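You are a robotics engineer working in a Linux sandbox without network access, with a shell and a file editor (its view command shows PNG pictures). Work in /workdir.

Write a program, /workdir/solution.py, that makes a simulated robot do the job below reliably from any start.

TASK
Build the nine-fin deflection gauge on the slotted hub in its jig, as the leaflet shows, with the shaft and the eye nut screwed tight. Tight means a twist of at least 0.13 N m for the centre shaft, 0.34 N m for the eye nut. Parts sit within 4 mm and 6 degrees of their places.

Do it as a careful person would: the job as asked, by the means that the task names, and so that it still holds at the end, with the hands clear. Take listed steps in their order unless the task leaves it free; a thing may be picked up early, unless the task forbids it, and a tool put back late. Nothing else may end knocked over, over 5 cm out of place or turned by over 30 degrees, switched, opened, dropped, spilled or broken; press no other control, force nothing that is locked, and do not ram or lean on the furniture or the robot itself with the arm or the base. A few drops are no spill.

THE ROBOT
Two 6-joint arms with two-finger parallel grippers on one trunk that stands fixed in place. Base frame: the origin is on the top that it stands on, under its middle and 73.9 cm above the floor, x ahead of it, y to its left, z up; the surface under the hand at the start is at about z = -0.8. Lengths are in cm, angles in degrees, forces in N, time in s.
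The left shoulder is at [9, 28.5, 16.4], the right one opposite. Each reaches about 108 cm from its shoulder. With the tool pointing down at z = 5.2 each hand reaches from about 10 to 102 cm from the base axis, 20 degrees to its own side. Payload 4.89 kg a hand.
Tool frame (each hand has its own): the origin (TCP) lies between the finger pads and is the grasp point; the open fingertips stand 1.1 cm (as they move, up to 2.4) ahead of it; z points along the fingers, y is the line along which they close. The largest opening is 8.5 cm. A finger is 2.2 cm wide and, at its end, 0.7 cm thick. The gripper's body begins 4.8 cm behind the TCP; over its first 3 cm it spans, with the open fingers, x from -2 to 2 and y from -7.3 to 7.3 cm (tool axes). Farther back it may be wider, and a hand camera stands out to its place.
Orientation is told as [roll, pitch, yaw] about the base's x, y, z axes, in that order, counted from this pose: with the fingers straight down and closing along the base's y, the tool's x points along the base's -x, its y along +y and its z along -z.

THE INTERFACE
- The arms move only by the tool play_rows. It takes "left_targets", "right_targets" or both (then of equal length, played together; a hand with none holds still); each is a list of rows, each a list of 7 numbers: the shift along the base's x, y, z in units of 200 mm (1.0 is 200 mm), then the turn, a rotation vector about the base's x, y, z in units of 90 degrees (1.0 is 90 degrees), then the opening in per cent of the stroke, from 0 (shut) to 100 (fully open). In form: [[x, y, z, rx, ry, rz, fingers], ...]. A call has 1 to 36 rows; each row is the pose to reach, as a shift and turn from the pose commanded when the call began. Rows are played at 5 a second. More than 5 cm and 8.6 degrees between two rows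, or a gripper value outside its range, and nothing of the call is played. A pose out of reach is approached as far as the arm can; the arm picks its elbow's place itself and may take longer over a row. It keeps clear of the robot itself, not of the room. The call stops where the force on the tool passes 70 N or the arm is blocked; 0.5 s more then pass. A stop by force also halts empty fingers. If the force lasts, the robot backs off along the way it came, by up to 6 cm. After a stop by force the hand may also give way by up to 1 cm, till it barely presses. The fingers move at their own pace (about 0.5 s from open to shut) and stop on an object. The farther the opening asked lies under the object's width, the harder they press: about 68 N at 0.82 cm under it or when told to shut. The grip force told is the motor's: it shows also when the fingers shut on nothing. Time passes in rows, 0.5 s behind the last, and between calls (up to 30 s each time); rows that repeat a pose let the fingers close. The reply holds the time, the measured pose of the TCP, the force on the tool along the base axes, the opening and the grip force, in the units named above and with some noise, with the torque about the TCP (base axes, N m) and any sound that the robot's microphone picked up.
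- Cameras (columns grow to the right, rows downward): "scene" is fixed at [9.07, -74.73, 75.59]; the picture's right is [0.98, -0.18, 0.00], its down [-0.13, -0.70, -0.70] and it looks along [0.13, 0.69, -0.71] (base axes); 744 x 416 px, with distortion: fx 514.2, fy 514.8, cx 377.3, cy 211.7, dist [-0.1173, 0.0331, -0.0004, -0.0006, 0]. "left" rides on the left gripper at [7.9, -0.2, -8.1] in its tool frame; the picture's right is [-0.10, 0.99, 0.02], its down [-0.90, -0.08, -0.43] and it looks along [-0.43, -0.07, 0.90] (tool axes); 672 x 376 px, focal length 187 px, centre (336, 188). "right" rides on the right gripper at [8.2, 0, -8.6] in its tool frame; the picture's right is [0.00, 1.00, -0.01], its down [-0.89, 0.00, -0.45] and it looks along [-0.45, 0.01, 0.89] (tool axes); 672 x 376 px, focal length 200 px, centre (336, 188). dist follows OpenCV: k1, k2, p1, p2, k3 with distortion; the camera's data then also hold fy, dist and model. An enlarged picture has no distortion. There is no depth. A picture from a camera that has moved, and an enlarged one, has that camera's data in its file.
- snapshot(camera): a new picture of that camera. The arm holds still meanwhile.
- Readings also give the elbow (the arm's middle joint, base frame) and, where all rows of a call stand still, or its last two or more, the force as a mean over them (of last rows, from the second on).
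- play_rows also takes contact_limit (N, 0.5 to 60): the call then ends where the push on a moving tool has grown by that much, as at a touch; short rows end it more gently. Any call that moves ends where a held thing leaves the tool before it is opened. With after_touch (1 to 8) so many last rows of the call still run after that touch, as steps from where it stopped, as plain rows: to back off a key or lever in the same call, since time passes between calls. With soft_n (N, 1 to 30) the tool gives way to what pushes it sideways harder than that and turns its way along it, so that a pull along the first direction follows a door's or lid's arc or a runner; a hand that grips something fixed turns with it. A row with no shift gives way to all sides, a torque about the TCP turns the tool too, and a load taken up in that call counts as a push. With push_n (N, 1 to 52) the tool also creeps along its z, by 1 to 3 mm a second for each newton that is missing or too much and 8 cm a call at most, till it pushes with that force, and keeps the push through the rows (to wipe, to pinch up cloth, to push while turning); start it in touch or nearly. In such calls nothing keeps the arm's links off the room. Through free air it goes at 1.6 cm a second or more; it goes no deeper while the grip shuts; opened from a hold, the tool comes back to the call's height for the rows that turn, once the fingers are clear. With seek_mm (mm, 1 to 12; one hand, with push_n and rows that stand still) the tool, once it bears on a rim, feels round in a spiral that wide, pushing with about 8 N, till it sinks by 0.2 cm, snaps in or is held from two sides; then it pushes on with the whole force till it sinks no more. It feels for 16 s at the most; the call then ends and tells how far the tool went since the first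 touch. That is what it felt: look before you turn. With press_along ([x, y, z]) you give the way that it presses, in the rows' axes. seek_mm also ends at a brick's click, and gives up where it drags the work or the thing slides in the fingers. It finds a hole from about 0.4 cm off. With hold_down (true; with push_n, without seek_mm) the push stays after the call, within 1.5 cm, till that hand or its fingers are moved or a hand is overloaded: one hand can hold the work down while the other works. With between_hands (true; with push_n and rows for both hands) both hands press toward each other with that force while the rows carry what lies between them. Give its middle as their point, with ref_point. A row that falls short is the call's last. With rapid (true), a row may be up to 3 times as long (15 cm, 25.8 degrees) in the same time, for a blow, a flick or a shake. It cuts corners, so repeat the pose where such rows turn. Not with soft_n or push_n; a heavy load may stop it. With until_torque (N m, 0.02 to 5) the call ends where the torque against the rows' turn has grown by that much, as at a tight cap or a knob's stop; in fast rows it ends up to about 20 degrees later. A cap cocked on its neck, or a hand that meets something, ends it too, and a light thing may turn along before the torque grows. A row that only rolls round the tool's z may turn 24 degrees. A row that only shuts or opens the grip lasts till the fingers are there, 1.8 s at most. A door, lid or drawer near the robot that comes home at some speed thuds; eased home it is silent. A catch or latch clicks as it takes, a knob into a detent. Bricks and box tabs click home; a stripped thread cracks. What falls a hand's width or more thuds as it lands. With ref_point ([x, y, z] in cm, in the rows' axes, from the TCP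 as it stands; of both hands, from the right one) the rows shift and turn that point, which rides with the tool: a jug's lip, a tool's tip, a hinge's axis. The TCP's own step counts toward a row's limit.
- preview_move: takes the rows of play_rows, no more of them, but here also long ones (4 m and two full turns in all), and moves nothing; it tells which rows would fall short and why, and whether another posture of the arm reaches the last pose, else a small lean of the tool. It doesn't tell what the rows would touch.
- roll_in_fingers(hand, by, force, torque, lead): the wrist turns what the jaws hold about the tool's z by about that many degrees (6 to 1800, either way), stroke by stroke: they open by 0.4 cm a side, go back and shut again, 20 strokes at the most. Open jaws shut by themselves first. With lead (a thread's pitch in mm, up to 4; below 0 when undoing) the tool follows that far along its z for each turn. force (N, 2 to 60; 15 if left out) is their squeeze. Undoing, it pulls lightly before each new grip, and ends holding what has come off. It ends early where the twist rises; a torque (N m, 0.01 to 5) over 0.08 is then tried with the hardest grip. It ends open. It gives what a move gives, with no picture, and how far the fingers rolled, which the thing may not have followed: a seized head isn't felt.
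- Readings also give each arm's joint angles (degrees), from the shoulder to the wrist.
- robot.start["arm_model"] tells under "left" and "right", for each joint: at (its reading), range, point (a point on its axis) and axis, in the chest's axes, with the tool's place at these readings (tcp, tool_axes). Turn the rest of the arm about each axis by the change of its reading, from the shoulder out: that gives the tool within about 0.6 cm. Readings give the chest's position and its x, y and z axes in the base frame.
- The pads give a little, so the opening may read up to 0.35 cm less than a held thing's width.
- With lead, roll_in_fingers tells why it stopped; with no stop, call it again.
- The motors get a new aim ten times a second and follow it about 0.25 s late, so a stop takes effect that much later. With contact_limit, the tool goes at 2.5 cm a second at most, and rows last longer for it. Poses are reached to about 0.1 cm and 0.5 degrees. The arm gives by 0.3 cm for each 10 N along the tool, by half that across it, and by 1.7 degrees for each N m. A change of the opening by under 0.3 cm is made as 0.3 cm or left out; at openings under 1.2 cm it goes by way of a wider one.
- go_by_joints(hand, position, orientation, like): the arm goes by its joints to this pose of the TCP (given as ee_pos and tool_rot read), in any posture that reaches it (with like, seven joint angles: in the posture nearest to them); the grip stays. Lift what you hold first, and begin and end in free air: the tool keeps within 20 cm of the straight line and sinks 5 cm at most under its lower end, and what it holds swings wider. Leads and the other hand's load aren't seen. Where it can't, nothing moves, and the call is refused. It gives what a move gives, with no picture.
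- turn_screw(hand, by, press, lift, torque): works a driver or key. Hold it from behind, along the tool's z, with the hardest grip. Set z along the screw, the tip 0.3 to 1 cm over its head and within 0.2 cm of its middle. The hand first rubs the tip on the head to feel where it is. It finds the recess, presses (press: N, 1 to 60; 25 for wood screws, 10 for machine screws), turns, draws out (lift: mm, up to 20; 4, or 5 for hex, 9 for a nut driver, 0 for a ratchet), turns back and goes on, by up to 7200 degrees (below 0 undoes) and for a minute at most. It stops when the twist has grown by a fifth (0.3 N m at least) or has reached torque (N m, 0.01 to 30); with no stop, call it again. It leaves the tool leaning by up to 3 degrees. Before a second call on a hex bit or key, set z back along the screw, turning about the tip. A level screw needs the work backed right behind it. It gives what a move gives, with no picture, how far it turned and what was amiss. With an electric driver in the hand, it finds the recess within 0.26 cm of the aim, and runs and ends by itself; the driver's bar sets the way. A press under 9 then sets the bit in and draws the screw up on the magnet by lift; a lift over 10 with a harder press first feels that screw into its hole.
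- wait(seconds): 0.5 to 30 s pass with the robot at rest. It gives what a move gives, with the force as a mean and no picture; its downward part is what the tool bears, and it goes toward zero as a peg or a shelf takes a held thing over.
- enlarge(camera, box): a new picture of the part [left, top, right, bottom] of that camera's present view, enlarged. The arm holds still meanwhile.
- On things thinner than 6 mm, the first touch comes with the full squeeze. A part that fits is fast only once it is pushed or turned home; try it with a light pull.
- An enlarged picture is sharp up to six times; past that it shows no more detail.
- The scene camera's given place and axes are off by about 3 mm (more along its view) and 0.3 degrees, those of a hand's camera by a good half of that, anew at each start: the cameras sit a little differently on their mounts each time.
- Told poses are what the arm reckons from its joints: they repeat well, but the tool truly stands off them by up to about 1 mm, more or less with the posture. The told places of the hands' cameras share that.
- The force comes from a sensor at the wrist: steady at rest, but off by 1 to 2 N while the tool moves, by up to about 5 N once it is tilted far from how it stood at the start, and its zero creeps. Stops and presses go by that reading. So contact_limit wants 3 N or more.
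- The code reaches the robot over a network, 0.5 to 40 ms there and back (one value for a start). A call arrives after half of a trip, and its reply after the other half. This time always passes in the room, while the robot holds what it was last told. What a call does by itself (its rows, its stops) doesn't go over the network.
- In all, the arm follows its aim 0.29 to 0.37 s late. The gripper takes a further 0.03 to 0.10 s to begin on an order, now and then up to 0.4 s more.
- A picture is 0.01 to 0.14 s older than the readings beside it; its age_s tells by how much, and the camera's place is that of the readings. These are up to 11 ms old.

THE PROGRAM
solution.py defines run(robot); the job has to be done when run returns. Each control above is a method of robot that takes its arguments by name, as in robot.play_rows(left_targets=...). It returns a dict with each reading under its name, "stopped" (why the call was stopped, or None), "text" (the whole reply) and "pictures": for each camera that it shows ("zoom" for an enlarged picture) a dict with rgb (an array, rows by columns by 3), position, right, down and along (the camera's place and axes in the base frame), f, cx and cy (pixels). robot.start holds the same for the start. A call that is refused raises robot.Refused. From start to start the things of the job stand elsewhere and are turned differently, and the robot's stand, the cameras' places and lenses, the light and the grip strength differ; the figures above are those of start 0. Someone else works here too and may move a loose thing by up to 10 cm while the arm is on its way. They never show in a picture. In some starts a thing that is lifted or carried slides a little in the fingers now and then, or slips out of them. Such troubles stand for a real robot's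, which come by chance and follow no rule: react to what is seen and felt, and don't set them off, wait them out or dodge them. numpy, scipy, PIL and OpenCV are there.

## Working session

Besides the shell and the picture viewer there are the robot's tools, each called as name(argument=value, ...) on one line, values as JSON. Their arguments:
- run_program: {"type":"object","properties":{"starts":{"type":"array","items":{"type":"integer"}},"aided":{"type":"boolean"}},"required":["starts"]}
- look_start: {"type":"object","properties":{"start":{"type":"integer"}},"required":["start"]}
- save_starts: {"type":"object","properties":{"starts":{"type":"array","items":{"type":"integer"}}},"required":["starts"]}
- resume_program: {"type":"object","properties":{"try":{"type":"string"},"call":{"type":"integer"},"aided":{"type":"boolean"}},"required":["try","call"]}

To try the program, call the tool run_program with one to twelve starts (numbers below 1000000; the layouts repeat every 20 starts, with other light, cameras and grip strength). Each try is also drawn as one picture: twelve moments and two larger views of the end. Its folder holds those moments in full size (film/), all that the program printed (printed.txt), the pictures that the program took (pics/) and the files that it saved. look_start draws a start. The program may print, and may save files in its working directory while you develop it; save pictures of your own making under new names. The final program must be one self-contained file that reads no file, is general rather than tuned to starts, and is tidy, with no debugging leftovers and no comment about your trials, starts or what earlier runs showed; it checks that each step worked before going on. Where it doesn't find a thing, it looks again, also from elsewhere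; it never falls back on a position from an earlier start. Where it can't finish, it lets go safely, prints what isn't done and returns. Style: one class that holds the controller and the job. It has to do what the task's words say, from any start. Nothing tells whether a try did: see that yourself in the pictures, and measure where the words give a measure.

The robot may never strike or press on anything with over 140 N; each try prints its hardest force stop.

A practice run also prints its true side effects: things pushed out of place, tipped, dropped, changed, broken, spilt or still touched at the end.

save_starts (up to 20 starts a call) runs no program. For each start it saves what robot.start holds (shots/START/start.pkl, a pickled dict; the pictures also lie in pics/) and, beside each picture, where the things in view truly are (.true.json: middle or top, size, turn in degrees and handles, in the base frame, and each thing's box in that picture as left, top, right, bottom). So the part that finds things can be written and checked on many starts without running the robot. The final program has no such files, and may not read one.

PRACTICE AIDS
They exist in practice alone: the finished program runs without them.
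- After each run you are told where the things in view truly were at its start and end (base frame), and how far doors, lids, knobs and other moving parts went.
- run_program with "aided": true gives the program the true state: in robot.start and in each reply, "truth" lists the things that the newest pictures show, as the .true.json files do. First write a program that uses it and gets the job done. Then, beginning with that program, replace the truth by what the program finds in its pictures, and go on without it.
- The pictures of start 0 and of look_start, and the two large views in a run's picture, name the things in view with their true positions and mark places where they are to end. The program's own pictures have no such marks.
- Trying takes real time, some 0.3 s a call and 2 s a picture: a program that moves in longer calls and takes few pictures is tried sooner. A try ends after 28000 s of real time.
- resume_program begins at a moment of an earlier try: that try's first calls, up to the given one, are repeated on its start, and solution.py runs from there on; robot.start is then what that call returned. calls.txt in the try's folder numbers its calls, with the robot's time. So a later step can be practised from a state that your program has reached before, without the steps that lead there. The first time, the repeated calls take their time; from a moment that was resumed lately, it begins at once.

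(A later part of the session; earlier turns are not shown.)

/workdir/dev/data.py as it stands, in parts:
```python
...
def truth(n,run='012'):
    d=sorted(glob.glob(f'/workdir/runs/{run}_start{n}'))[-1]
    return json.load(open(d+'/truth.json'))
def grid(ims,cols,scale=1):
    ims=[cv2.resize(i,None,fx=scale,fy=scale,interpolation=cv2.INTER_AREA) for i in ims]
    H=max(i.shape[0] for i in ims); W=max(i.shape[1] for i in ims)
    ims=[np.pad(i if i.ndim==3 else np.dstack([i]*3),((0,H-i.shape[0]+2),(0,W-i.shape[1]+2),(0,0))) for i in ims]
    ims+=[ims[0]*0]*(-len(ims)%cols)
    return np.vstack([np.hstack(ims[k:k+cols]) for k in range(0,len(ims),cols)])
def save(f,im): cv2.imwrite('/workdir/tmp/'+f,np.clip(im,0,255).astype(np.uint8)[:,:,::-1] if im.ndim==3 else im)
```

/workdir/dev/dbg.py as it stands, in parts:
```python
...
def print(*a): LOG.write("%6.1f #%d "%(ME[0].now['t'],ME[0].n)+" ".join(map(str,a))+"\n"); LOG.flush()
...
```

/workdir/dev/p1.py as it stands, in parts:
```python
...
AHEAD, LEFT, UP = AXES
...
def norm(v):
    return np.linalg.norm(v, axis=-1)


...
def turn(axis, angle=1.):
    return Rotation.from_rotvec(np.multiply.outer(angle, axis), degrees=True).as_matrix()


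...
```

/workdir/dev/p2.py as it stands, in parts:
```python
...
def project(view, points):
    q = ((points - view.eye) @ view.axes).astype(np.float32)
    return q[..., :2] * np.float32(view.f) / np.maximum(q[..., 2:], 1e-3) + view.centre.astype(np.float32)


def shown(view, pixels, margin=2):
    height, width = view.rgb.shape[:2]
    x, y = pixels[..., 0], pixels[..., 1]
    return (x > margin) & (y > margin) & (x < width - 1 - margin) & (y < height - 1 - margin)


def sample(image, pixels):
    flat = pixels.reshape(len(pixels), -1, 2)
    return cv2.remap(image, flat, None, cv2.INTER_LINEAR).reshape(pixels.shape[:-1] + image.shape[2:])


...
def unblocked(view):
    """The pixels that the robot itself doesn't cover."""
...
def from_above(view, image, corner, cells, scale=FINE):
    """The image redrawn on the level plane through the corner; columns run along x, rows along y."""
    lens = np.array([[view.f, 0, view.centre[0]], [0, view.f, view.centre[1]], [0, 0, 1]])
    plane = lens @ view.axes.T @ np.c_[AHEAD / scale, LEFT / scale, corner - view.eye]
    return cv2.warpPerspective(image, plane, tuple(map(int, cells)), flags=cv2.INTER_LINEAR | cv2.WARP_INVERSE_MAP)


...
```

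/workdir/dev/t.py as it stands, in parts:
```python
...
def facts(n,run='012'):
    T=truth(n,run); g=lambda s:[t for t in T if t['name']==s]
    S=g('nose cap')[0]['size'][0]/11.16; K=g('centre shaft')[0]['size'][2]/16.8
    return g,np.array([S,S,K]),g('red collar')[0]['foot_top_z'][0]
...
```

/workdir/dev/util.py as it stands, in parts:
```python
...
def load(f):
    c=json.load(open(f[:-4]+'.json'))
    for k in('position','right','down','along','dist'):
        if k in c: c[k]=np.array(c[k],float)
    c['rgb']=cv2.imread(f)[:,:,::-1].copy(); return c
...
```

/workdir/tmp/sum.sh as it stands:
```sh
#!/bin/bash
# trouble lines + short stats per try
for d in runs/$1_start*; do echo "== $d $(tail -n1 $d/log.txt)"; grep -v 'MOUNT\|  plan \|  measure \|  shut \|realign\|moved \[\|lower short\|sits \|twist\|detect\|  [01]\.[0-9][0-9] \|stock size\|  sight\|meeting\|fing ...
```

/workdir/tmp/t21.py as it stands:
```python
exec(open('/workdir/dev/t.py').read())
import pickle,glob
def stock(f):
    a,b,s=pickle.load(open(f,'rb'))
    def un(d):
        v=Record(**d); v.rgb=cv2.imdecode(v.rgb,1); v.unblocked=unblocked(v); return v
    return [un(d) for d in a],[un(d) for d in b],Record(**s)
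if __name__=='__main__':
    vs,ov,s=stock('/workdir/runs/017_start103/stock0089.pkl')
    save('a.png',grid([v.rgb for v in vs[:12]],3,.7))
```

```bash
cd /workdir; sort -k2 -n tmp/mem.txt | tail -1; sed -i "s/has grown'/has grown\\\\|torque grew'/" tmp/sum.sh; tmp/sum.sh 018 130 22
```

```text
10:10:06 2188 1795
== runs/018_start100 1084.7 #540 END cpu 44
 309.8 #144   caught True [ 6.  -1.3 -0.4]
 691.2 #329 nose cap: it isn't where it seemed to be
1080.2 #539 The gauge is built, with the shaft and the eye nut tight.
   short: -0.06 1.51 1.50 -0.18 -0.05 -0.17 0.42 0.38 -0.17 0.28 0.27 -0.16 -0.30 -0.15 0.02 -0.17 -0.03 -0.14 0.06
== runs/018_start102 1343.5 #720 END cpu 73
 172.2 #120   caught True [-5.1  2.1 -0.1]
 867.9 #409 eye nut: the fingers didn't close on it
 883.4 #415 eye nut: it isn't where it seemed to be
 927.0 #432 eye nut: it isn't where it seemed to be
1104.9 #592   caught True [-2.2 -5.5 -1.1]
1338.8 #719 The gauge is built, with the shaft and the eye nut tight.
   short: 0.45 0.48 -0.12 0.09 -0.03 -0.02 0.28 0.28 0.01 0.03 -0.07 -0.01 0.09 -0.08 0.15 -0.10 0.27 0.27 0.51 0.56
== runs/018_start103  609.1 #430 END cpu 189
 152.3 #102 centre shaft: it isn't where it seemed to be
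 209.4 #116 centre shaft: it isn't where it seemed to be
 284.4 #184 centre shaft: neither hand can get at it
 299.2 #186    > play_rows ["right hand out of reach, approached as far as the arm can: row 14 (row 14: the arm would meet the rob
 299.2 #186 centre shaft: the arm didn't get there
 363.7 #252 centre shaft: it isn't where it seemed to be
 381.6 #262 centre shaft: neither hand can get at it
 423.9 #277 centre shaft: it isn't where it seemed to be
 443.0 #287 centre shaft: neither hand can get at it
 578.5 #418 centre shaft: it isn't where it seemed to be
 594.1 #427 centre shaft: neither hand can get at it
 603.2 #428 Stopped: the centre shaft failed 10 times. Not fitted: 1 centre shaft, 9 fin, 1 nose cap, 1 brass washer, 1 red collar
   short:
== runs/018_start105  716.9 #323 END cpu 38
 679.8 #301    > play_rows ["right hand out of reach, approached as far as the arm can: row 20 (row 20: the arm would meet the rob
 679.8 #302    > play_rows ["right hand out of reach, approached as far as the arm can: row 20 (row 20: the arm would meet the rob
 679.8 #302 fin: row 1 steps farther than a row can; nothing moved
 682.8 #304    > play_rows ["right hand out of reach, approached as far as the arm can: row 3 (row 3: the arm would meet the robot
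 682.8 #304 fin: the arm didn't get there
 686.0 #306    > play_rows ["right hand out of reach, approached as far as the arm can: row 3 (row 3: the arm would meet the robot
 686.0 #306 fin: the arm didn't get there
 689.4 #308    > play_rows ["right hand out of reach, approached as far as the arm can: row 4 (row 4: the arm would meet the robot
 689.4 #308 fin: the arm didn't get there
 692.8 #310    > play_rows ["right hand out of reach, approached as far as the arm can: row 4 (row 4: the arm would meet the robot
 692.8 #310 fin: the arm didn't get there
 696.2 #312    > play_rows ["right hand out of reach, approached as far as the arm can: row 4 (row 4: the arm would meet the robot
 696.2 #312 fin: the arm didn't get there
 699.4 #314    > play_rows ["right hand out of reach, approached as far as the arm can: row 4 (row 4: the arm would meet the robot
 699.4 #314 fin: the arm didn't get there
 702.7 #316    > play_rows ["right hand out of reach, approached as far as the arm can: row 4 (row 4: the arm would meet the robot
 702.7 #316 fin: the arm didn't get there
 705.9 #318    > play_rows ["right hand out of reach, approached as far as the arm can: row 3 (row 3: the arm would meet the robot
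 705.9 #318 fin: the arm didn't get there
 709.3 #320    > play_rows ["right hand out of reach, approached as far as the arm can: row 4 (row 4: the arm would meet the robot
 709.3 #320 fin: the arm didn't get there
 710.8 #321 Stopped: the fin failed 10 times. Not fitted: 1 fin, 1 nose cap, 1 brass washer, 1 red collar, 1 eye nut
   short: -0.04 -0.22 -0.29 0.08 -0.10 0.17 0.31 0.31 -0.05 0.53 0.53
== runs/018_start107 1086.6 #526 END cpu 42
 678.9 #313 nose cap: it isn't where it seemed to be
1082.3 #525 The gauge is built, with the shaft and the eye nut tight.
   short: 0.21 0.17 -0.08 0.10 -0.05 0.01 0.07 -0.06 -0.02 0.11 0.27 0.25 -0.11 0.08 -0.05 0.26 0.26 0.36 0.35
== runs/018_start108 1091.3 #526 END cpu 46
 711.7 #325 nose cap: it isn't where it seemed to be
1087.7 #525 The gauge is built, with the shaft and the eye nut tight.
   short: 0.03 0.01 -0.13 -0.39 -0.09 -0.26 -0.24 -0.09 -0.03 0.33 0.33 -0.05 -0.02 -0.14 -0.07 -0.03 -0.02
== runs/018_start109 1061.2 #524 END cpu 43
1053.7 #522 The gauge is built, with the shaft and the eye nut tight.
   short: 0.12 0.02 -0.20 -0.09 0.01 -0.02 0.12 -0.06 0.08 -0.06 0.12 -0.10 -0.00 -0.03 0.06 0.18
== runs/018_start112 1081.9 #525 END cpu 41
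1077.5 #524 The gauge is built, with the shaft and the eye nut tight.
   short: 0.11 -0.00 -0.19 -0.14 0.17 0.35 0.35 0.03 -0.02 0.16 0.01 0.02 -0.08 0.06 -0.09 0.04 0.18
== runs/018_start114  974.8 #469 END cpu 54
 490.3 #230   caught True [ 2.9  4.3 -0.3]
 747.5 #356 brass washer: the fingers met something beside it
 770.6 #369 brass washer: the fingers met something beside it
 794.5 #382 brass washer: the fingers met something beside it
 796.1 #383 brass washer: it can't be taken from there
 820.3 #395 brass washer: it isn't where it seemed to be
 861.6 #413 brass washer: it isn't where it seemed to be
 899.8 #429 brass washer: it isn't where it seemed to be
 942.2 #452 brass washer: the fingers met something beside it
 966.0 #465 brass washer: the fingers met something beside it
 967.6 #466 brass washer: it can't be taken from there
 969.3 #467 Stopped: the brass washer failed 10 times. Not fitted: 1 brass washer, 1 red collar, 1 eye nut
   short: 0.09 -0.08 -0.13 0.53 0.53 -0.01 1.78 1.89 0.08 0.16 0.12 0.47 0.47 -0.12 1.07 1.17 1.25 1.16 1.09
== runs/018_start115 1523.4 #952 END cpu 218
 865.9 #389 eye nut: neither hand can get at it
 891.4 #400 eye nut: neither hand can get at it
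1009.3 #526 eye nut: neither hand can get at it
1040.5 #536 eye nut: neither hand can get at it
1164.8 #663 eye nut: neither hand can get at it
1195.7 #673 eye nut: neither hand can get at it
1319.2 #800 eye nut: neither hand can get at it
1350.9 #811 eye nut: neither hand can get at it
1476.5 #939 eye nut: neither hand can get at it
1508.1 #949 eye nut: neither hand can get at it
1518.5 #950 Stopped: the eye nut failed 10 times. Not fitted: 1 eye nut
   short: 0.24 -0.19 -0.11 -0.05 -0.09 -0.12 -0.09 -0.05 -0.03 0.07 0.07 -0.04 0.08 -0.05 0.16
```

```bash
cd /workdir
head -22 runs/018_start103/log.txt | cut -c1-170; for n in 100 107 108; do echo == $n; grep -A1 'detect cap' runs/018_start$n/log.txt | cut -c1-150 | head -2; awk '/MOUNT cap/,/MOUNT washer/' runs/018_start$n/log.txt | cut -c1-150 | head -12; done
```

```text
 109.7 #97 stock size [0.95 0.95 1.26] bench 0.03 hub at [40.57 -2.99  8.01] tilt 0.0 yaw -16 | off [-0.13 -0.09  3.41] tilt 0 yaw -86.0 arm [-0.03 -0.36 -0.06]
 109.7 #97  detect cap 1 -> 1
 109.7 #97     0.41 cap at [30.52 22.81  2.67] tilt 0.0 yaw 0 | off [-0.18 -0.19  0.87] tilt 0 yaw 46.0
 109.7 #97  detect collar 1 -> 1
 109.7 #97     0.80 collar at [ 22.33 -36.83   0.63] tilt 0.0 yaw 0 | off [0.03 0.37 0.43] tilt 0 yaw 75.0
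 109.7 #97  detect washer 1 -> 1
 109.7 #97     0.55 washer at [ 52.11 -40.16   0.36] tilt 0.0 yaw 0 | off [0.11 0.44 0.36] tilt 0 yaw -122.0
 109.7 #97  detect shaft 1 -> 1
 109.7 #97     0.36 shaft at [ 42.19 -36.25   1.23] tilt 90.0 yaw -85 | off [  7.19 -15.95  -8.17] tilt 0 yaw -26.0
 109.7 #97  detect fin 9 -> 2
 109.7 #97     0.51 fin at [13.63 41.87 -0.01] tilt 90.0 yaw 90 | off [-30.47  22.47  -7.71] tilt 0 yaw 137.0
 109.7 #97     0.46 fin at [37.83 -4.21  0.26] tilt 90.0 yaw -86 | off [-11.47  11.99  -7.44] tilt 0 yaw -176.0
 109.7 #97  detect nut 1 -> 0
 109.7 #97 MOUNT shaft 1 cpu 54
 109.7 #97   plan right cost 1.34 [ -7.  35.   2.   0.   0. -78.] cam -1.0
 152.3 #102   measure 0.30 shaft at [ 42.69 -36.56   1.01] tilt 89.0 yaw -85 | off [  7.69 -16.26  -8.39] tilt 0 yaw -26.0
 152.3 #102 centre shaft: it isn't where it seemed to be
 154.1 #103 MOUNT shaft 1 cpu 54
 171.2 #112 stock size [0.95 0.95 1.26] bench 0.03 hub at [40.57 -2.99  8.01] tilt 0.0 yaw -16 arm [-0.03 -0.36 -0.06]
 171.2 #112  detect shaft 1 -> 1
 171.2 #112     0.35 shaft at [ 40.17 -24.78   1.14] tilt 90.0 yaw -84 | off [ 5.17 -4.48 -8.26] tilt 0 yaw -26.0
 171.2 #112  detect fin 7 -> 4
== 100
 108.2 #95  detect cap 1 -> 1
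 108.2 #95     0.61 cap at [ 8.49 13.21  1.08] tilt 0.0 yaw 0 | off [-0.01 -0.09 -0.12] tilt 0 yaw 93.0
 676.5 #324 MOUNT cap 11 cpu 37
 676.5 #324   plan left cost 0.16 [-57.  26.   4.   0.   0.  -3.] cam -0.5
 686.2 #327   measure 0.63 cap at [ 8.46 13.29  1.2 ] tilt 0.0 yaw 0 | off [-0.04 -0.01 -0.  ] tilt 0 yaw 93.0
 686.2 #327   plan left cost 0.06 [-57.  26.   4.   0.   0.  -3.] cam -0.5
 691.2 #329   measure 0.32 cap at [ 8.47 13.29  1.19] tilt 0.0 yaw 0 | off [-5.83  1.89 -0.01] tilt 0 yaw 94.0
 691.2 #329 nose cap: it isn't where it seemed to be
 693.0 #330 MOUNT cap 11 cpu 37
 715.0 #340 stock size [0.9  0.9  0.98] bench -0.75 hub at [25.46 15.62  5.45] tilt 0.0 yaw -9 | off [-0.04 -0.08  1.55] tilt 0 yaw -79.0 arm [-0.02  
 715.0 #340  detect cap 1 -> 1
 715.0 #340     0.61 cap at [14.26 11.36  1.24] tilt 0.0 yaw 0 | off [-0.04 -0.04  0.04] tilt 0 yaw 94.0
 715.0 #340   plan left cost 0.36 [-50.  29.   4.   0.   0.  30.] cam -0.9
 719.1 #342   measure 0.63 cap at [14.3  11.4   1.19] tilt 0.0 yaw 0 | off [-0.    0.   -0.01] tilt 0 yaw 94.0
== 107
 108.0 #97  detect cap 1 -> 1
 108.0 #97     0.68 cap at [16.22 20.61  1.71] tilt 0.0 yaw 0 | off [0.02 0.01 0.01] tilt 0 yaw -81.0
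 669.1 #308 MOUNT cap 11 cpu 35
 669.1 #308   plan left cost 0.41 [-28.  23.   5.  10.  -1.   8.] cam -0.9
 672.4 #310   measure 0.71 cap at [16.2  20.56  1.68] tilt 0.0 yaw 0 | off [ 0.   -0.04 -0.02] tilt 0 yaw -81.0
 672.4 #310   plan left cost 0.41 [-28.  23.   5.  10.  -1.   8.] cam -0.9
 678.9 #313   measure 0.40 cap at [16.2  20.56  1.69] tilt 0.0 yaw 0 | off [ 2.8  -4.84 -0.01] tilt 0 yaw -81.0
 678.9 #313 nose cap: it isn't where it seemed to be
 680.5 #314 MOUNT cap 11 cpu 36
 701.7 #323 stock size [0.97 0.97 1.13] bench -0.53 hub at [30.29 -4.48  6.64] tilt 0.0 yaw -6 | off [ 0.09 -0.08  1.84] tilt 0 yaw -76.0 arm [-0.04 -
 701.7 #323  detect cap 1 -> 1
 701.7 #323     0.63 cap at [13.49 25.47  1.79] tilt 0.0 yaw 0 | off [0.09 0.07 0.09] tilt 0 yaw -81.0
 701.7 #323   plan left cost 1.01 [-40.  23.   5.  16.  13. -39.] cam -0.2
 707.4 #325   measure 0.62 cap at [13.45 25.46  1.72] tilt 0.0 yaw 0 | off [0.05 0.06 0.02] tilt 0 yaw -81.0
== 108
 112.4 #97  detect cap 1 -> 1
 112.4 #97     0.69 cap at [48.34 21.18  1.39] tilt 0.0 yaw 0 | off [-0.06  0.08  0.09] tilt 0 yaw -161.0
 697.2 #320 MOUNT cap 11 cpu 37
 697.2 #320   plan left cost 0.44 [-10.  45.   4.   0.   0.  10.] cam -1.0
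 706.6 #323   measure 0.71 cap at [48.39 21.12  1.31] tilt 0.0 yaw 0 | off [-0.01  0.02  0.01] tilt 0 yaw -161.0
 706.6 #323   plan left cost 0.35 [-10.  45.   4.   0.   0.  10.] cam -1.0
 711.7 #325   measure 0.37 cap at [48.39 21.13  1.31] tilt 0.0 yaw 0 | off [-0.21 10.03  0.01] tilt 0 yaw -160.0
 711.7 #325 nose cap: it isn't where it seemed to be
 713.6 #326 MOUNT cap 11 cpu 38
 732.7 #336 stock size [0.91 0.91 0.98] bench -0.68 hub at [32.61  9.39  5.57] tilt 0.0 yaw -7 arm [-0.02  0.01  0.04]
 732.7 #336  detect cap 1 -> 1
 732.7 #336     0.66 cap at [48.56 11.09  1.22] tilt 0.0 yaw 0 | off [-0.04 -0.01 -0.08] tilt 0 yaw -160.0
 732.7 #336   plan left cost 0.52 [-21.  51.   4.   0.   0. -79.] cam 0.2
 736.4 #338   measure 0.66 cap at [48.54 11.17  1.32] tilt 0.0 yaw 0 | off [-0.06  0.07  0.02] tilt 0 yaw -160.0
```

```bash
cd /workdir && echo == 105; awk '$1>655 && $1<684' runs/018_start105/log.txt | cut -c1-190; echo == 114;  grep 'stock size' runs/018_start114/log.txt | head -1;  awk '/MOUNT washer/,0' runs/018_start114/log.txt | cut -c1-150 | head -16; echo; for n in 100 102 107 108 109 112 115; do awk '/MOUNT washer/,/MOUNT nut/' runs/018_start$n/log.txt | grep -B1 ' shut ' | cut -c13-80 | tr '\n' ' '; echo; done; grep -h 'twist' runs/018_start1{00,07,08}/log.txt | cut -c1-100
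```

```text
== 105
 663.5 #293   lower short 0.53 push [0.4 0.5 0.4]
 666.8 #296   lower short 0.53 push [0.5 0.1 0.7]
 674.9 #300   sits 0.69 fin at [32.65 -8.42 10.49] tilt 0.2 yaw -17 | off [ 0.05 -0.02 -0.21] tilt 0 yaw -17.0
 674.9 #300    sits True [ 0.03 -0.01 -0.28]
 674.9 #300 MOUNT fin 10 cpu 37
 674.9 #300   plan right cost 0.50 [-36.  18.  13.   4.  -9.  64.] cam 1.0
 679.8 #301    > play_rows ["right hand out of reach, approached as far as the arm can: row 20 (row 20: the arm would meet the robot's body; short by 0.4 cm an"]
 679.8 #302    > play_rows ["right hand out of reach, approached as far as the arm can: row 20 (row 20: the arm would meet the robot's body; short by 0.4 cm an"]
 679.8 #302 fin: row 1 steps farther than a row can; nothing moved
 681.4 #303 MOUNT fin 10 cpu 37
 681.4 #303   plan right cost 0.50 [-36.  18.  13.   4.  -9.  64.] cam 1.0
 682.8 #304    > play_rows ["right hand out of reach, approached as far as the arm can: row 3 (row 3: the arm would meet the robot's body; short by 2.5 cm and "]
 682.8 #304 fin: the arm didn't get there
== 114
 108.7 #97 stock size [0.89 0.89 0.94] bench -0.42 hub at [34.11  8.21  5.58] tilt 0.0 yaw -12 | off [0.01 0.11 1.48] tilt 0 yaw -82.0 arm [-0.01 -0.01  0.05]
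 722.2 #342 MOUNT washer 12 cpu 43
 722.2 #342   plan right cost 0.17 [27. 29.  2.  0.  0. -7.] cam -0.9
 735.4 #347   measure 0.48 washer at [ 25.45 -17.04  -0.4 ] tilt 0.0 yaw 0 | off [-0.05  0.06 -0.2 ] tilt 0 yaw 104.0
 735.4 #347   plan right cost 0.07 [27. 29.  2.  0.  0. -7.] cam -0.9
 740.5 #349   measure 0.48 washer at [ 25.49 -17.1   -0.32] tilt 0.0 yaw 0 | off [-0.01  0.   -0.12] tilt 0 yaw 104.0
 746.6 #355   lower short 1.07 push [-0.4 -0.3  0.1]
 747.5 #356 brass washer: the fingers met something beside it
 748.9 #357 MOUNT washer 12 cpu 43
 748.9 #357   plan left cost 0.41 [-59.  61.   2.   0.   0.  -1.] cam -0.5
 759.0 #360   measure 0.64 washer at [ 25.5  -16.98  -0.58] tilt 0.0 yaw 0 | off [-0.    0.12 -0.38] tilt 0 yaw 104.0
 759.0 #360   plan left cost 0.30 [-59.  61.   2.   0.   0.  -1.] cam -0.5
 763.9 #362   measure 0.60 washer at [ 25.44 -17.07  -0.41] tilt 0.0 yaw 0 | off [-0.06  0.03 -0.21] tilt 0 yaw 104.0
 769.8 #368   lower short 1.17 push [ 0.6 -0.2  0.7]
 770.6 #369 brass washer: the fingers met something beside it
 772.3 #370 MOUNT washer 12 cpu 44
 772.3 #370   plan right cost 0.51 [27. 29.  2.  0.  0. 53.] cam -0.2

  lower short 0.02 push [-0.3 -0.5  0.5]   shut 3.10 of 3.09 [-0.6, 1.0, -0.6] 79.5    lower short -0.03 push [0.2 0.5 0.1]   shut 3.64 of 3.68 [-0.2, 0.5, 3.4] 80.2 
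  lower short -0.08 push [-0.2  0.1  0.2]   shut 3.28 of 3.30 [-0.6, -0.4, 4.4] 58.6    lower short -0.10 push [ 0.2 -0.6  0.8]   shut 3.88 of 3.93 [-0.3, -0.9, 3.8] 58.8 
  lower short -0.11 push [ 0.5 -0.9  0.5]   shut 3.32 of 3.34 [0.6, 0.9, -0.1] 30.6    lower short -0.05 push [ 0.2  0.3 -0.8]   shut 3.92 of 3.98 [-0.1, 0.9, 2.6] 30.5 
  lower short -0.02 push [0.2 0.9 0.4]   shut 3.09 of 3.13 [0.9, -0.7, -0.3] 29.5    lower short -0.07 push [-0.6  0.5 -0.1]   shut 3.64 of 3.73 [0.5, -0.3, 3.8] 30.1 
  lower short -0.10 push [-0.1 -0.1  0.3]   shut 3.05 of 3.05 [0.1, -0.2, 0.0] 82.2    lower short -0.03 push [ 0.   0.7 -0.3]   shut 3.59 of 3.64 [-1.3, 0.3, 3.9] 82.8 
  lower short -0.08 push [0.6 0.8 0.8]   shut 3.04 of 3.07 [-0.1, 0.6, 0.1] 64.9    lower short -0.09 push [0.5 0.1 0.7]   shut 3.60 of 3.66 [-1.5, -1.6, -1.7] 63.5 
  lower short -0.04 push [-0.6 -0.1  0.7]   shut 3.04 of 3.06 [0.2, -0.1, 0.3] 31.6    lower short -0.05 push [-0.2 -0.4  1.2]   shut 3.60 of 3.64 [-0.3, 0.5, 0.5] 31.3 
 262.6 #119    > roll_in_fingers ['fingers rolled: 93.0', 'strokes: 3', 'stopped: the twist at the w
1053.2 #515   twist 0.08 spin 28 z 26.27 [-0.6, 0.9, -0.2]
1055.1 #517   twist 0.08 spin 26 z 26.27 [-0.5, 0.6, 0.1]
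1057.0 #519   twist 0.08 spin 25 z 26.27 [-0.2, 1.3, -0.2]
1058.8 #521   twist 0.21 spin 23 z 26.26 [-0.3, 1.0, -0.6]
1060.7 #523   twist 0.35 spin 22 z 26.26 [-0.7, 1.1, -0.1]
1062.6 #525   twist 0.38 spin 21 z 26.26 [0.1, 0.8, 0.0]
1064.5 #527   twist 0.39 spin 19 z 26.26 [-0.3, 0.9, 0.2]
1066.3 #529   twist 0.42 spin 18 z 26.26 [0.3, 0.2, -0.2]
1068.2 #531   twist 0.47 spin 16 z 26.26 [-0.5, 0.4, -0.8]
1070.1 #533   twist 0.48 spin 15 z 26.26 [-0.4, 0.3, -0.3]
1072.0 #535   twist 0.53 spin 13 z 26.26 [-0.3, 0.2, 0.2]
 283.2 #124    > roll_in_fingers ['fingers rolled: 216.0', 'strokes: 4', 'stopped: the twist at the 
1054.7 #503   twist 0.18 spin -90 z 30.37 [-1.0, -2.0, -0.4]
1056.5 #505   twist 0.23 spin -91 z 30.37 [-0.6, -2.2, -0.3]
1058.3 #507   twist 0.25 spin -93 z 30.37 [-1.4, -1.2, 0.3]
1060.2 #509   twist 0.28 spin -94 z 30.37 [-1.3, -1.5, 0.4]
1062.0 #511   twist 0.33 spin -96 z 30.37 [-2.5, -2.2, 0.2]
1063.8 #513   twist 0.37 spin -97 z 30.37 [-2.1, -2.0, 0.2]
1065.6 #515   twist 0.42 spin -99 z 30.37 [-2.3, -1.8, 0.6]
1067.5 #517   twist 0.45 spin -100 z 30.37 [-3.3, -2.3, 0.2]
1069.3 #519   twist 0.56 spin -101 z 30.37 [-2.6, -3.2, -0.1]
 270.6 #123    > roll_in_fingers ['fingers rolled: 92.0', 'strokes: 3', 'stopped: the twist at the w
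1058.0 #499   twist 0.09 spin -37 z 26.35 [-1.2, -0.5, -0.2]
1059.9 #501   twist 0.08 spin -38 z 26.35 [-0.4, -0.6, -0.3]
1061.8 #503   twist 0.23 spin -39 z 26.35 [-0.9, -0.1, -0.8]
1063.7 #505   twist 0.26 spin -41 z 26.35 [-0.9, -0.9, 0.1]
1065.7 #507   twist 0.28 spin -42 z 26.35 [-0.7, -0.4, 0.2]
1067.6 #509   twist 0.3 spin -43 z 26.35 [-0.5, -0.9, 0.5]
1069.5 #511   twist 0.36 spin -45 z 26.35 [-0.1, 0.2, -0.5]
1071.5 #513   twist 0.39 spin -46 z 26.35 [-0.1, -0.3, -0.5]
1073.4 #515   twist 0.45 spin -48 z 26.35 [-0.3, 0.1, -0.1]
1075.3 #517   twist 0.48 spin -50 z 26.35 [-0.5, -0.1, 0.1]
1077.2 #519   twist 0.5 spin -51 z 26.35 [-0.3, -0.4, 0.4]
1079.2 #521   twist 0.53 spin -52 z 26.35 [-0.5, -0.8, -0.2]
```

```bash
cd /workdir && cat > tmp/plan.py <<'E'
# plan.py RUN_start x y [half]: top view from the survey + room map
__name__='x'; exec(open('/workdir/tmp/t21.py').read())
ims=[]
for a in sys.argv[1:]:
    d,x,y,h=a.split(','); x,y,h=float(x),float(y),float(h)
    vs,ov,s=stock(sorted(glob.glob(f'/workdir/runs/{d}/stock*.pkl'))[0]); k=220/h; c=np.array([x-h,y-h,s.bench]); n=int(2*h*k)
    P=np.array([x,y,s.bench]); vs=sorted([v for v in vs if shown(v,project(v,P),60) and v.unblocked[tuple(project(v,P).astype(int)[::-1])]],key=lambda v:norm(v.eye-P)+norm(project(v,P)-v.rgb.shape[1::-1]/np.array(2.))/12)
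    z=np.load(f'/workdir/runs/{d}/room.npz'); H=(z['distance']<0).sum(0)
    X,Y=np.meshgrid(c[0]+np.arange(n)/k,c[1]+np.arange(n)/k); Hm=H[np.clip((Y-z['floor'][1]).round().astype(int),0,139),np.clip((X-z['floor'][0]).round().astype(int),0,103)]
    row=[from_above(v,v.rgb,c,(n,n),k) for v in (vs+vs)[:2]]; o=row[0].copy(); o[Hm>0]=o[Hm>0]//2+cv2.applyColorMap(np.minimum(Hm*8,255).astype(np.uint8),cv2.COLORMAP_JET)[Hm>0][:,::-1]//2
    ims+=[np.ascontiguousarray(i.transpose(1,0,2)[::-1,::-1]) for i in row+[o]]
save('a.png',grid(ims,3))
E
OMP_NUM_THREADS=1 python tmp/plan.py 018_start114,25,-15,16 018_start115,23,-7,16; awk '/MOUNT nut/,0' runs/018_start102/log.txt | cut -c1-150 | head -50
```

```text
 847.0 #398 MOUNT nut 14 cpu 39
 847.0 #398   plan right cost 0.18 [  13.   31.    2.    0.    0. -144.] cam -1.0
 856.1 #402   measure 0.64 nut at [ 33.29 -21.29   0.19] tilt 101.9 yaw -127 | off [-0.01  0.11 -0.01] tilt 101 yaw -34.0
 856.1 #402   plan right cost 0.17 [  13.   31.    2.    0.    0. -141.] cam -1.0
 860.4 #404   measure 0.66 nut at [ 33.29 -21.28   0.22] tilt 102.7 yaw -125 | off [-0.01  0.12  0.02] tilt 101 yaw -34.0
 867.9 #409   shut 5.88 of 4.38 [-0.1, -0.4, 0.2] 0.2
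 867.9 #409 eye nut: the fingers didn't close on it
 869.3 #410 MOUNT nut 14 cpu 39
 869.3 #410   plan left cost 0.53 [-56.  68.   2.   0.   0. -70.] cam -1.0
 883.4 #415   measure 0.34 nut at [ 34.54 -21.22   0.11] tilt 100.6 yaw -125 | off [-0.26 -0.02 -0.09] tilt 102 yaw -22.0
 883.4 #415 eye nut: it isn't where it seemed to be
 885.1 #416 MOUNT nut 14 cpu 40
 908.4 #426 stock size [0.96 0.96 0.99] bench -0.67 hub at [29.45  9.85  5.63] tilt 0.0 yaw -10 arm [-0.04 -0.   -0.01]
 908.4 #426  detect nut 1 -> 1
 908.4 #426     0.53 nut at [ 34.93 -22.01   0.67] tilt 85.0 yaw 135 | off [ 0.13 -0.81  0.47] tilt 102 yaw -22.0
 908.4 #426   plan right cost 0.54 [  8.  33.   2.   6.   8. 128.] cam -1.0
 923.5 #430   measure 0.44 nut at [ 34.98 -21.97   0.46] tilt 83.7 yaw 136 | off [ 0.18 -0.77  0.26] tilt 102 yaw -22.0
 923.5 #430   plan right cost 0.54 [  8.  33.   2.   6.   8. 128.] cam -1.0
 927.0 #432   measure 0.38 nut at [ 34.99 -21.97   0.43] tilt 83.3 yaw 136 | off [ 0.19 -0.77  0.23] tilt 102 yaw -22.0
 927.0 #432 eye nut: it isn't where it seemed to be
 928.8 #433 MOUNT nut 14 cpu 48
 943.0 #441 stock size [0.96 0.96 0.99] bench -0.67 hub at [29.45  9.85  5.63] tilt 0.0 yaw -10 arm [-0.04 -0.   -0.01]
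 943.0 #441  detect nut 1 -> 0
 988.0 #499 stock size [0.96 0.96 0.99] bench -0.67 hub at [29.45  9.85  5.63] tilt 0.0 yaw -10 arm [-0.04 -0.   -0.01]
 988.0 #499  detect nut 1 -> 0
1034.4 #557 stock size [0.96 0.96 0.99] bench -0.67 hub at [29.45  9.85  5.63] tilt 0.0 yaw -10 arm [-0.04 -0.   -0.01]
1034.4 #557  detect nut 1 -> 1
1034.4 #557     0.75 nut at [ 34.74 -21.09   0.23] tilt 101.5 yaw -112 | off [-0.06  0.11  0.03] tilt 102 yaw -22.0
1034.4 #557   plan left cost 0.53 [-55.  68.   2.   0.   0. -57.] cam -1.0
1054.7 #563   measure 0.74 nut at [ 34.73 -21.15   0.19] tilt 102.5 yaw -112 | off [-0.07  0.05 -0.01] tilt 102 yaw -22.0
1054.7 #563   plan left cost 0.43 [-55.  69.   2.   0.   0. -58.] cam -1.0
1058.9 #565   measure 0.74 nut at [ 34.75 -21.15   0.18] tilt 102.3 yaw -112 | off [-0.05  0.05 -0.02] tilt 102 yaw -22.0
1064.7 #568   shut 4.44 of 4.38 [0.3, -0.7, 0.8] 58.4
1066.2 #569   meeting [-53.84  34.39  30.85 -51.42  -8.76  -7.69]
1070.8 #571   sight 0.64 nut at [ 23.76 -11.58  29.46] tilt 50.3 yaw -65 | off [-0.04  0.02 -0.04] tilt 49 yaw 27.0
1074.5 #573   sight 0.48 nut at [ 23.77 -11.57  29.46] tilt 49.8 yaw -65 | off [-0.03  0.03 -0.04] tilt 49 yaw 27.0
1079.7 #576   shut 0.99 of 0.93 [0.6, 1.0, -0.5] 59.0
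1091.2 #581   realign 0.55 cap at [29.43  9.87 18.24] tilt 0.0 yaw 30 | off [-0.07  0.07 -0.16] tilt 0 yaw 125.0
1091.2 #581    moved [-0.02  0.02 -0.  ] q [52. 55. 31.  0.  0. 98.] held nut at [29.43  9.87 29.31] tilt 0.4 yaw 149 | off [ 0.03  0.07 -0.09] tilt 0
1099.0 #586   lower short 0.51 push [1.6 0.  0.9]
1104.9 #592   caught True [-2.2 -5.5 -1.1]
1108.4 #595   lower short 0.56 push [0.3 0.1 1.4]
1126.9 #603   sits 0.64 nut at [29.42  9.84 25.36] tilt 0.2 yaw 90 | off [-0.08  0.04 -0.24] tilt 0 yaw 90.0
1126.9 #603    sits True [-0.01 -0.03  0.3 ]
1136.8 #607   shut 0.99 of 0.93 [2.0, 0.4, 0.9] 58.9
1152.4 #615   shut 1.04 of 0.93 [0.0, -0.9, 1.0] 58.6
1169.9 #624   shut 0.99 of 0.93 [0.6, 0.1, 0.6] 58.8
1188.9 #633   shut 0.99 of 0.93 [0.0, -0.6, 1.3] 59.0
1208.4 #642   shut 0.99 of 0.93 [0.9, 0.2, 1.3] 59.1
1226.4 #651   shut 0.99 of 0.93 [0.7, 0.0, 0.8] 58.5
```

View /workdir/tmp/a.png

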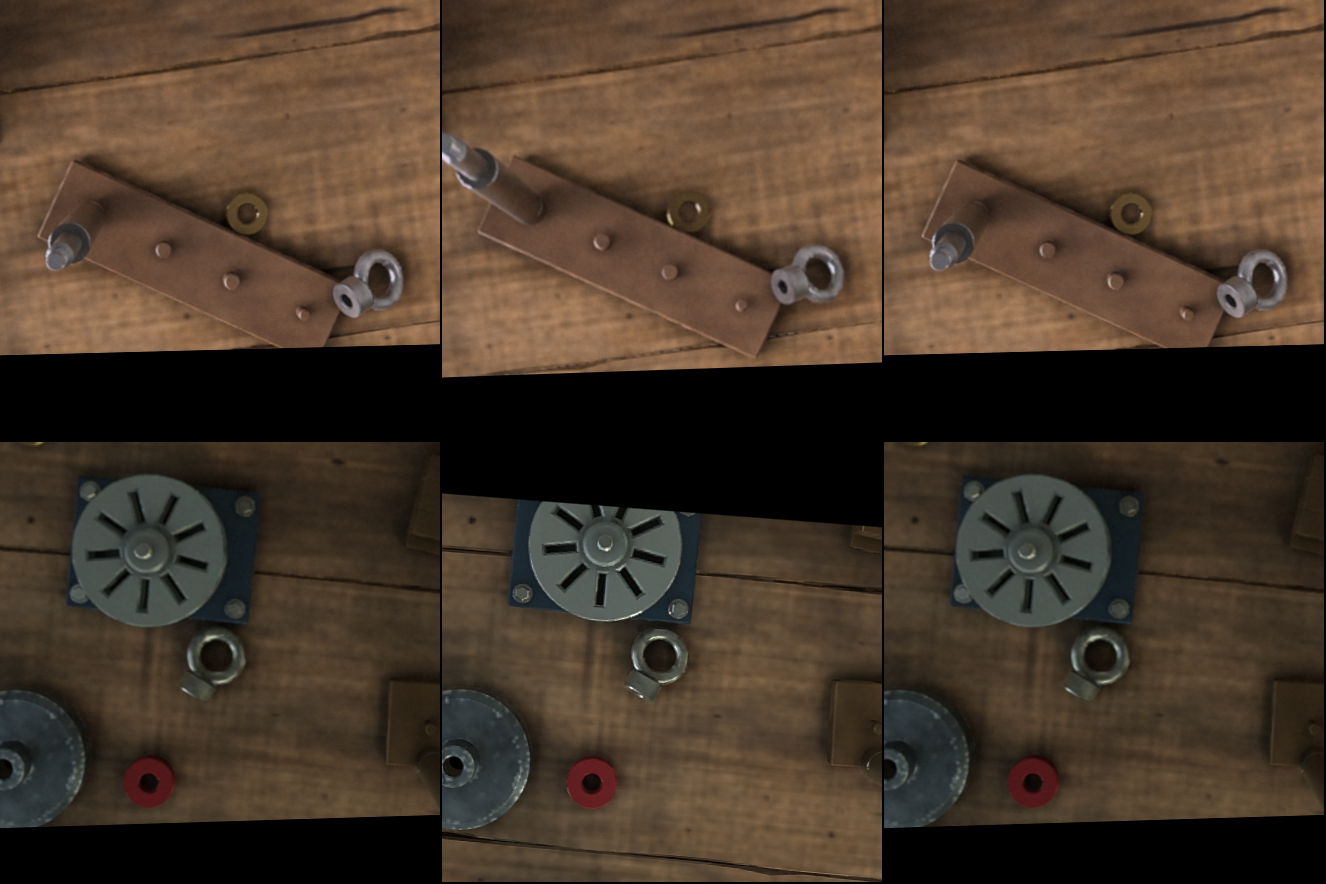

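```bash
cd /workdir && cat > tmp/t24.py <<'E'
import json,glob,numpy as np,collections
def T(n):
    out={}
    for f in glob.glob(f'/workdir/shots/{n}/pics/*.true.json'):
        t=json.load(open(f)); t=t if isinstance(t,list) else t.get('things',t)
        for x in t: out[x['name'],tuple(x['centre'])]=x
    return list(out.values())
for n in (5,105,125,145,165,185,3,23,43,103,1003):
    print(n,' | '.join(f"{x['name'][-6:]} {x['centre'][:2]} {x['yaw']:.0f}" for k in('eye nut','brass washer','red collar','parts board') for x in T(n) if x['name']==k))
names=collections.Counter()
for n in range(20):
    for x in T(n):
        names[x['name']]+=1
    b=[x for x in T(n) if x['name']=='parts board']; s=[x for x in T(n) if x['name']=='centre shaft']; f=[x for x in T(n) if x['name']=='gauge fin']
    if b and s:
        a=np.radians(b[0]['yaw']); d=np.subtract(s[0]['centre'],b[0]['centre'])[:2]; print(n,b[0]['size'],b[0]['foot_top_z'],s[0]['size'],np.round([d@[np.cos(a),np.sin(a)],d@[-np.sin(a),np.cos(a)]],2),f and f[0]['size'])
print(names)
print([x for x in T(3) if 'jig' in x['name'] or 'holder' in x['name'] or 'hub' in x['name']])
E
python tmp/t24.py
```

```text
5 ye nut [13.4, -18.3] -83 | collar [45.3, -39.5] 48
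105 ye nut [13.5, -18.3] -83 | washer [4.0, -25.8] 125 | collar [45.3, -39.5] 48
125 ye nut [13.7, -18.3] -83 | collar [45.3, -39.5] 48 |  board [45.6, 7.6] 112
145 ye nut [13.8, -18.3] -83 | washer [4.0, -25.8] 125 | collar [45.3, -39.5] 48 |  board [45.6, 7.6] 112
165 ye nut [13.3, -18.4] -83 | washer [4.0, -25.8] 125 | collar [45.3, -39.5] 48
185 ye nut [13.1, -18.4] -83 | washer [4.0, -25.8] 125 | collar [45.3, -39.5] 48 |  board [45.6, 7.6] 112
3 ye nut [33.1, -11.4] 177 | washer [52.0, -40.6] -122 | collar [22.3, -37.2] 75
23 ye nut [33.1, -11.6] 177 | washer [52.0, -40.6] -122 | collar [22.3, -37.2] 75
43 ye nut [33.1, -11.6] 177 | washer [52.0, -40.6] -122 | collar [22.3, -37.2] 75
103 ye nut [33.1, -11.4] 177 | washer [52.0, -40.6] -122 | collar [22.3, -37.2] 75
1003 ye nut [33.1, -11.4] 177 | washer [52.0, -40.6] -122 | collar [22.3, -37.2] 75
16 [24.0, 6.7, 2.7] [-0.5, 2.2] [2.5, 2.5, 17.5] [-11.01   0.35] [5.0, 0.5, 14.9]
18 [22.4, 6.2, 2.2] [-0.5, 1.7] [2.3, 2.3, 14.4] [-7.77  1.94] [4.7, 0.5, 12.3]
Counter({'gauge fin': 180, 'nose cap': 20, 'red collar': 20, 'eye nut': 20, 'brass washer': 19, 'centre shaft': 19, 'leaflet': 12, 'fin holder': 9, 'alcohol spray trigger': 7, 'slotted hub': 5, 'bar code scanner': 3, 'alcohol spray': 2, 'oil can': 2, 'parts board': 2})
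[{'name': 'slotted hub', 'centre': [40.7, -2.9, 4.6], 'size': [11.2, 11.1, 7.5], 'yaw': -86.0, 'tilt': 0, 'foot_top_z': [0.8, 8.3]}]
```

```bash
cd /workdir && cat > tmp/t25.py <<'E'
__name__='x'; exec(open('/workdir/tmp/t21.py').read())
def plan(vs,c,yaw,S,hx,hy,k=30,n=2):
    out=[]; R=turn(UP,yaw); X,Y=np.meshgrid(np.arange(-hx*k,hx*k)/k,np.arange(-hy*k,hy*k)/k); P=c+(np.dstack([X,-Y,0*X])*S)@R.T
    for v in sorted([v for v in vs if shown(v,project(v,P[::50,::50])).mean()>.8],key=lambda v:norm(v.eye-c))[:n]:
        im=sample(v.rgb,project(v,P)); im=np.clip(im*min(2.5,220/np.percentile(im,98)),0,255).astype(np.uint8)
        for x in range(-hx,hx): 
            for y in range(-hy,hy): cv2.circle(im,((x+hx)*k,(y+hy)*k),2 if x%5==0 and y%5==0 else 0,(0,255,0),-1)
        out.append(im)
    return out
ims=[]
vs,ov,s=stock('/workdir/runs/017_start103/stock0089.pkl'); ims+=plan(vs,np.array([40.7,-3,.8]),-86,1,14,7,22)
vs,ov,s=stock(sorted(glob.glob('/workdir/runs/018_start105/stock*'))[0]); print(s.size,s.bench); ims+=plan(vs,np.array([28.5,-7.2,s.bench+.95]),-87,s.size[0],14,7,22); ims+=plan(vs,np.array([45.6,7.6,s.bench+1.1]),112,s.size[0],14,7,22)
save('a.png',grid(ims,2))
for n in range(100,110):
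    g,size,z0=facts(n); print(n,size,[(np.array(t['size'])/size,np.array(t['foot_top_z'])-z0) for k in('parts board','fin holder') for t in g(k)])
print({t['name'] for n in range(100,110) for t in truth(n)})
E
OMP_NUM_THREADS=1 python tmp/t25.py
```

```text
[0.895 0.895 0.944] -0.17437559429206395
100 [0.896 0.896 0.97 ] [(array([24.664,  6.808,  2.577]), array([0. , 2.5])), (array([18.191,  8.593,  2.68 ]), array([0. , 2.6]))]
101 [0.896 0.896 0.94 ] [(array([24.664,  6.808,  2.552]), array([0. , 2.4])), (array([22.543,  8.593,  2.658]), array([0. , 2.5])), (array([18.191,  8.593,  2.658]), array([0. , 2.5]))]
102 [0.959 0.959 1.   ] [(array([18.252,  8.553,  2.7  ]), array([0. , 2.7])), (array([22.529,  8.553,  2.7  ]), array([0. , 2.7]))]
103 [1.004 1.004 1.   ] [(array([24.612,  6.875,  2.5  ]), array([0. , 2.5])), (array([18.235,  8.569,  2.7  ]), array([0. , 2.6])), (array([22.519,  8.569,  2.7  ]), array([0. , 2.6]))]
104 [0.995 0.995 1.048] [(array([24.733,  6.837,  2.577]), array([0. , 2.6])), (array([18.298,  8.546,  2.673]), array([0. , 2.7])), (array([22.521,  8.546,  2.673]), array([0. , 2.7]))]
105 [0.896 0.896 0.935] [(array([24.552,  6.808,  2.568]), array([0. , 2.4]))]
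106 [0.887 0.887 0.935] []
107 [0.968 0.968 1.131] [(array([24.593,  6.82 ,  2.564]), array([0. , 2.9])), (array([18.187,  8.577,  2.653]), array([0., 3.])), (array([22.527,  8.577,  2.653]), array([0., 3.]))]
108 [0.905 0.905 0.976] [(array([24.64 ,  6.851,  2.561]), array([0. , 2.5])), (array([22.541,  8.619,  2.663]), array([0. , 2.6])), (array([18.232,  8.619,  2.663]), array([0. , 2.6]))]
109 [0.887 0.887 0.952] []
{'brass washer', 'eye nut', 'alcohol spray trigger', 'centre shaft', 'parts board', 'gauge fin', 'nose cap', 'oil can', 'slotted hub', 'alcohol spray', 'fin holder', 'leaflet', 'bar code scanner', 'red collar'}
```

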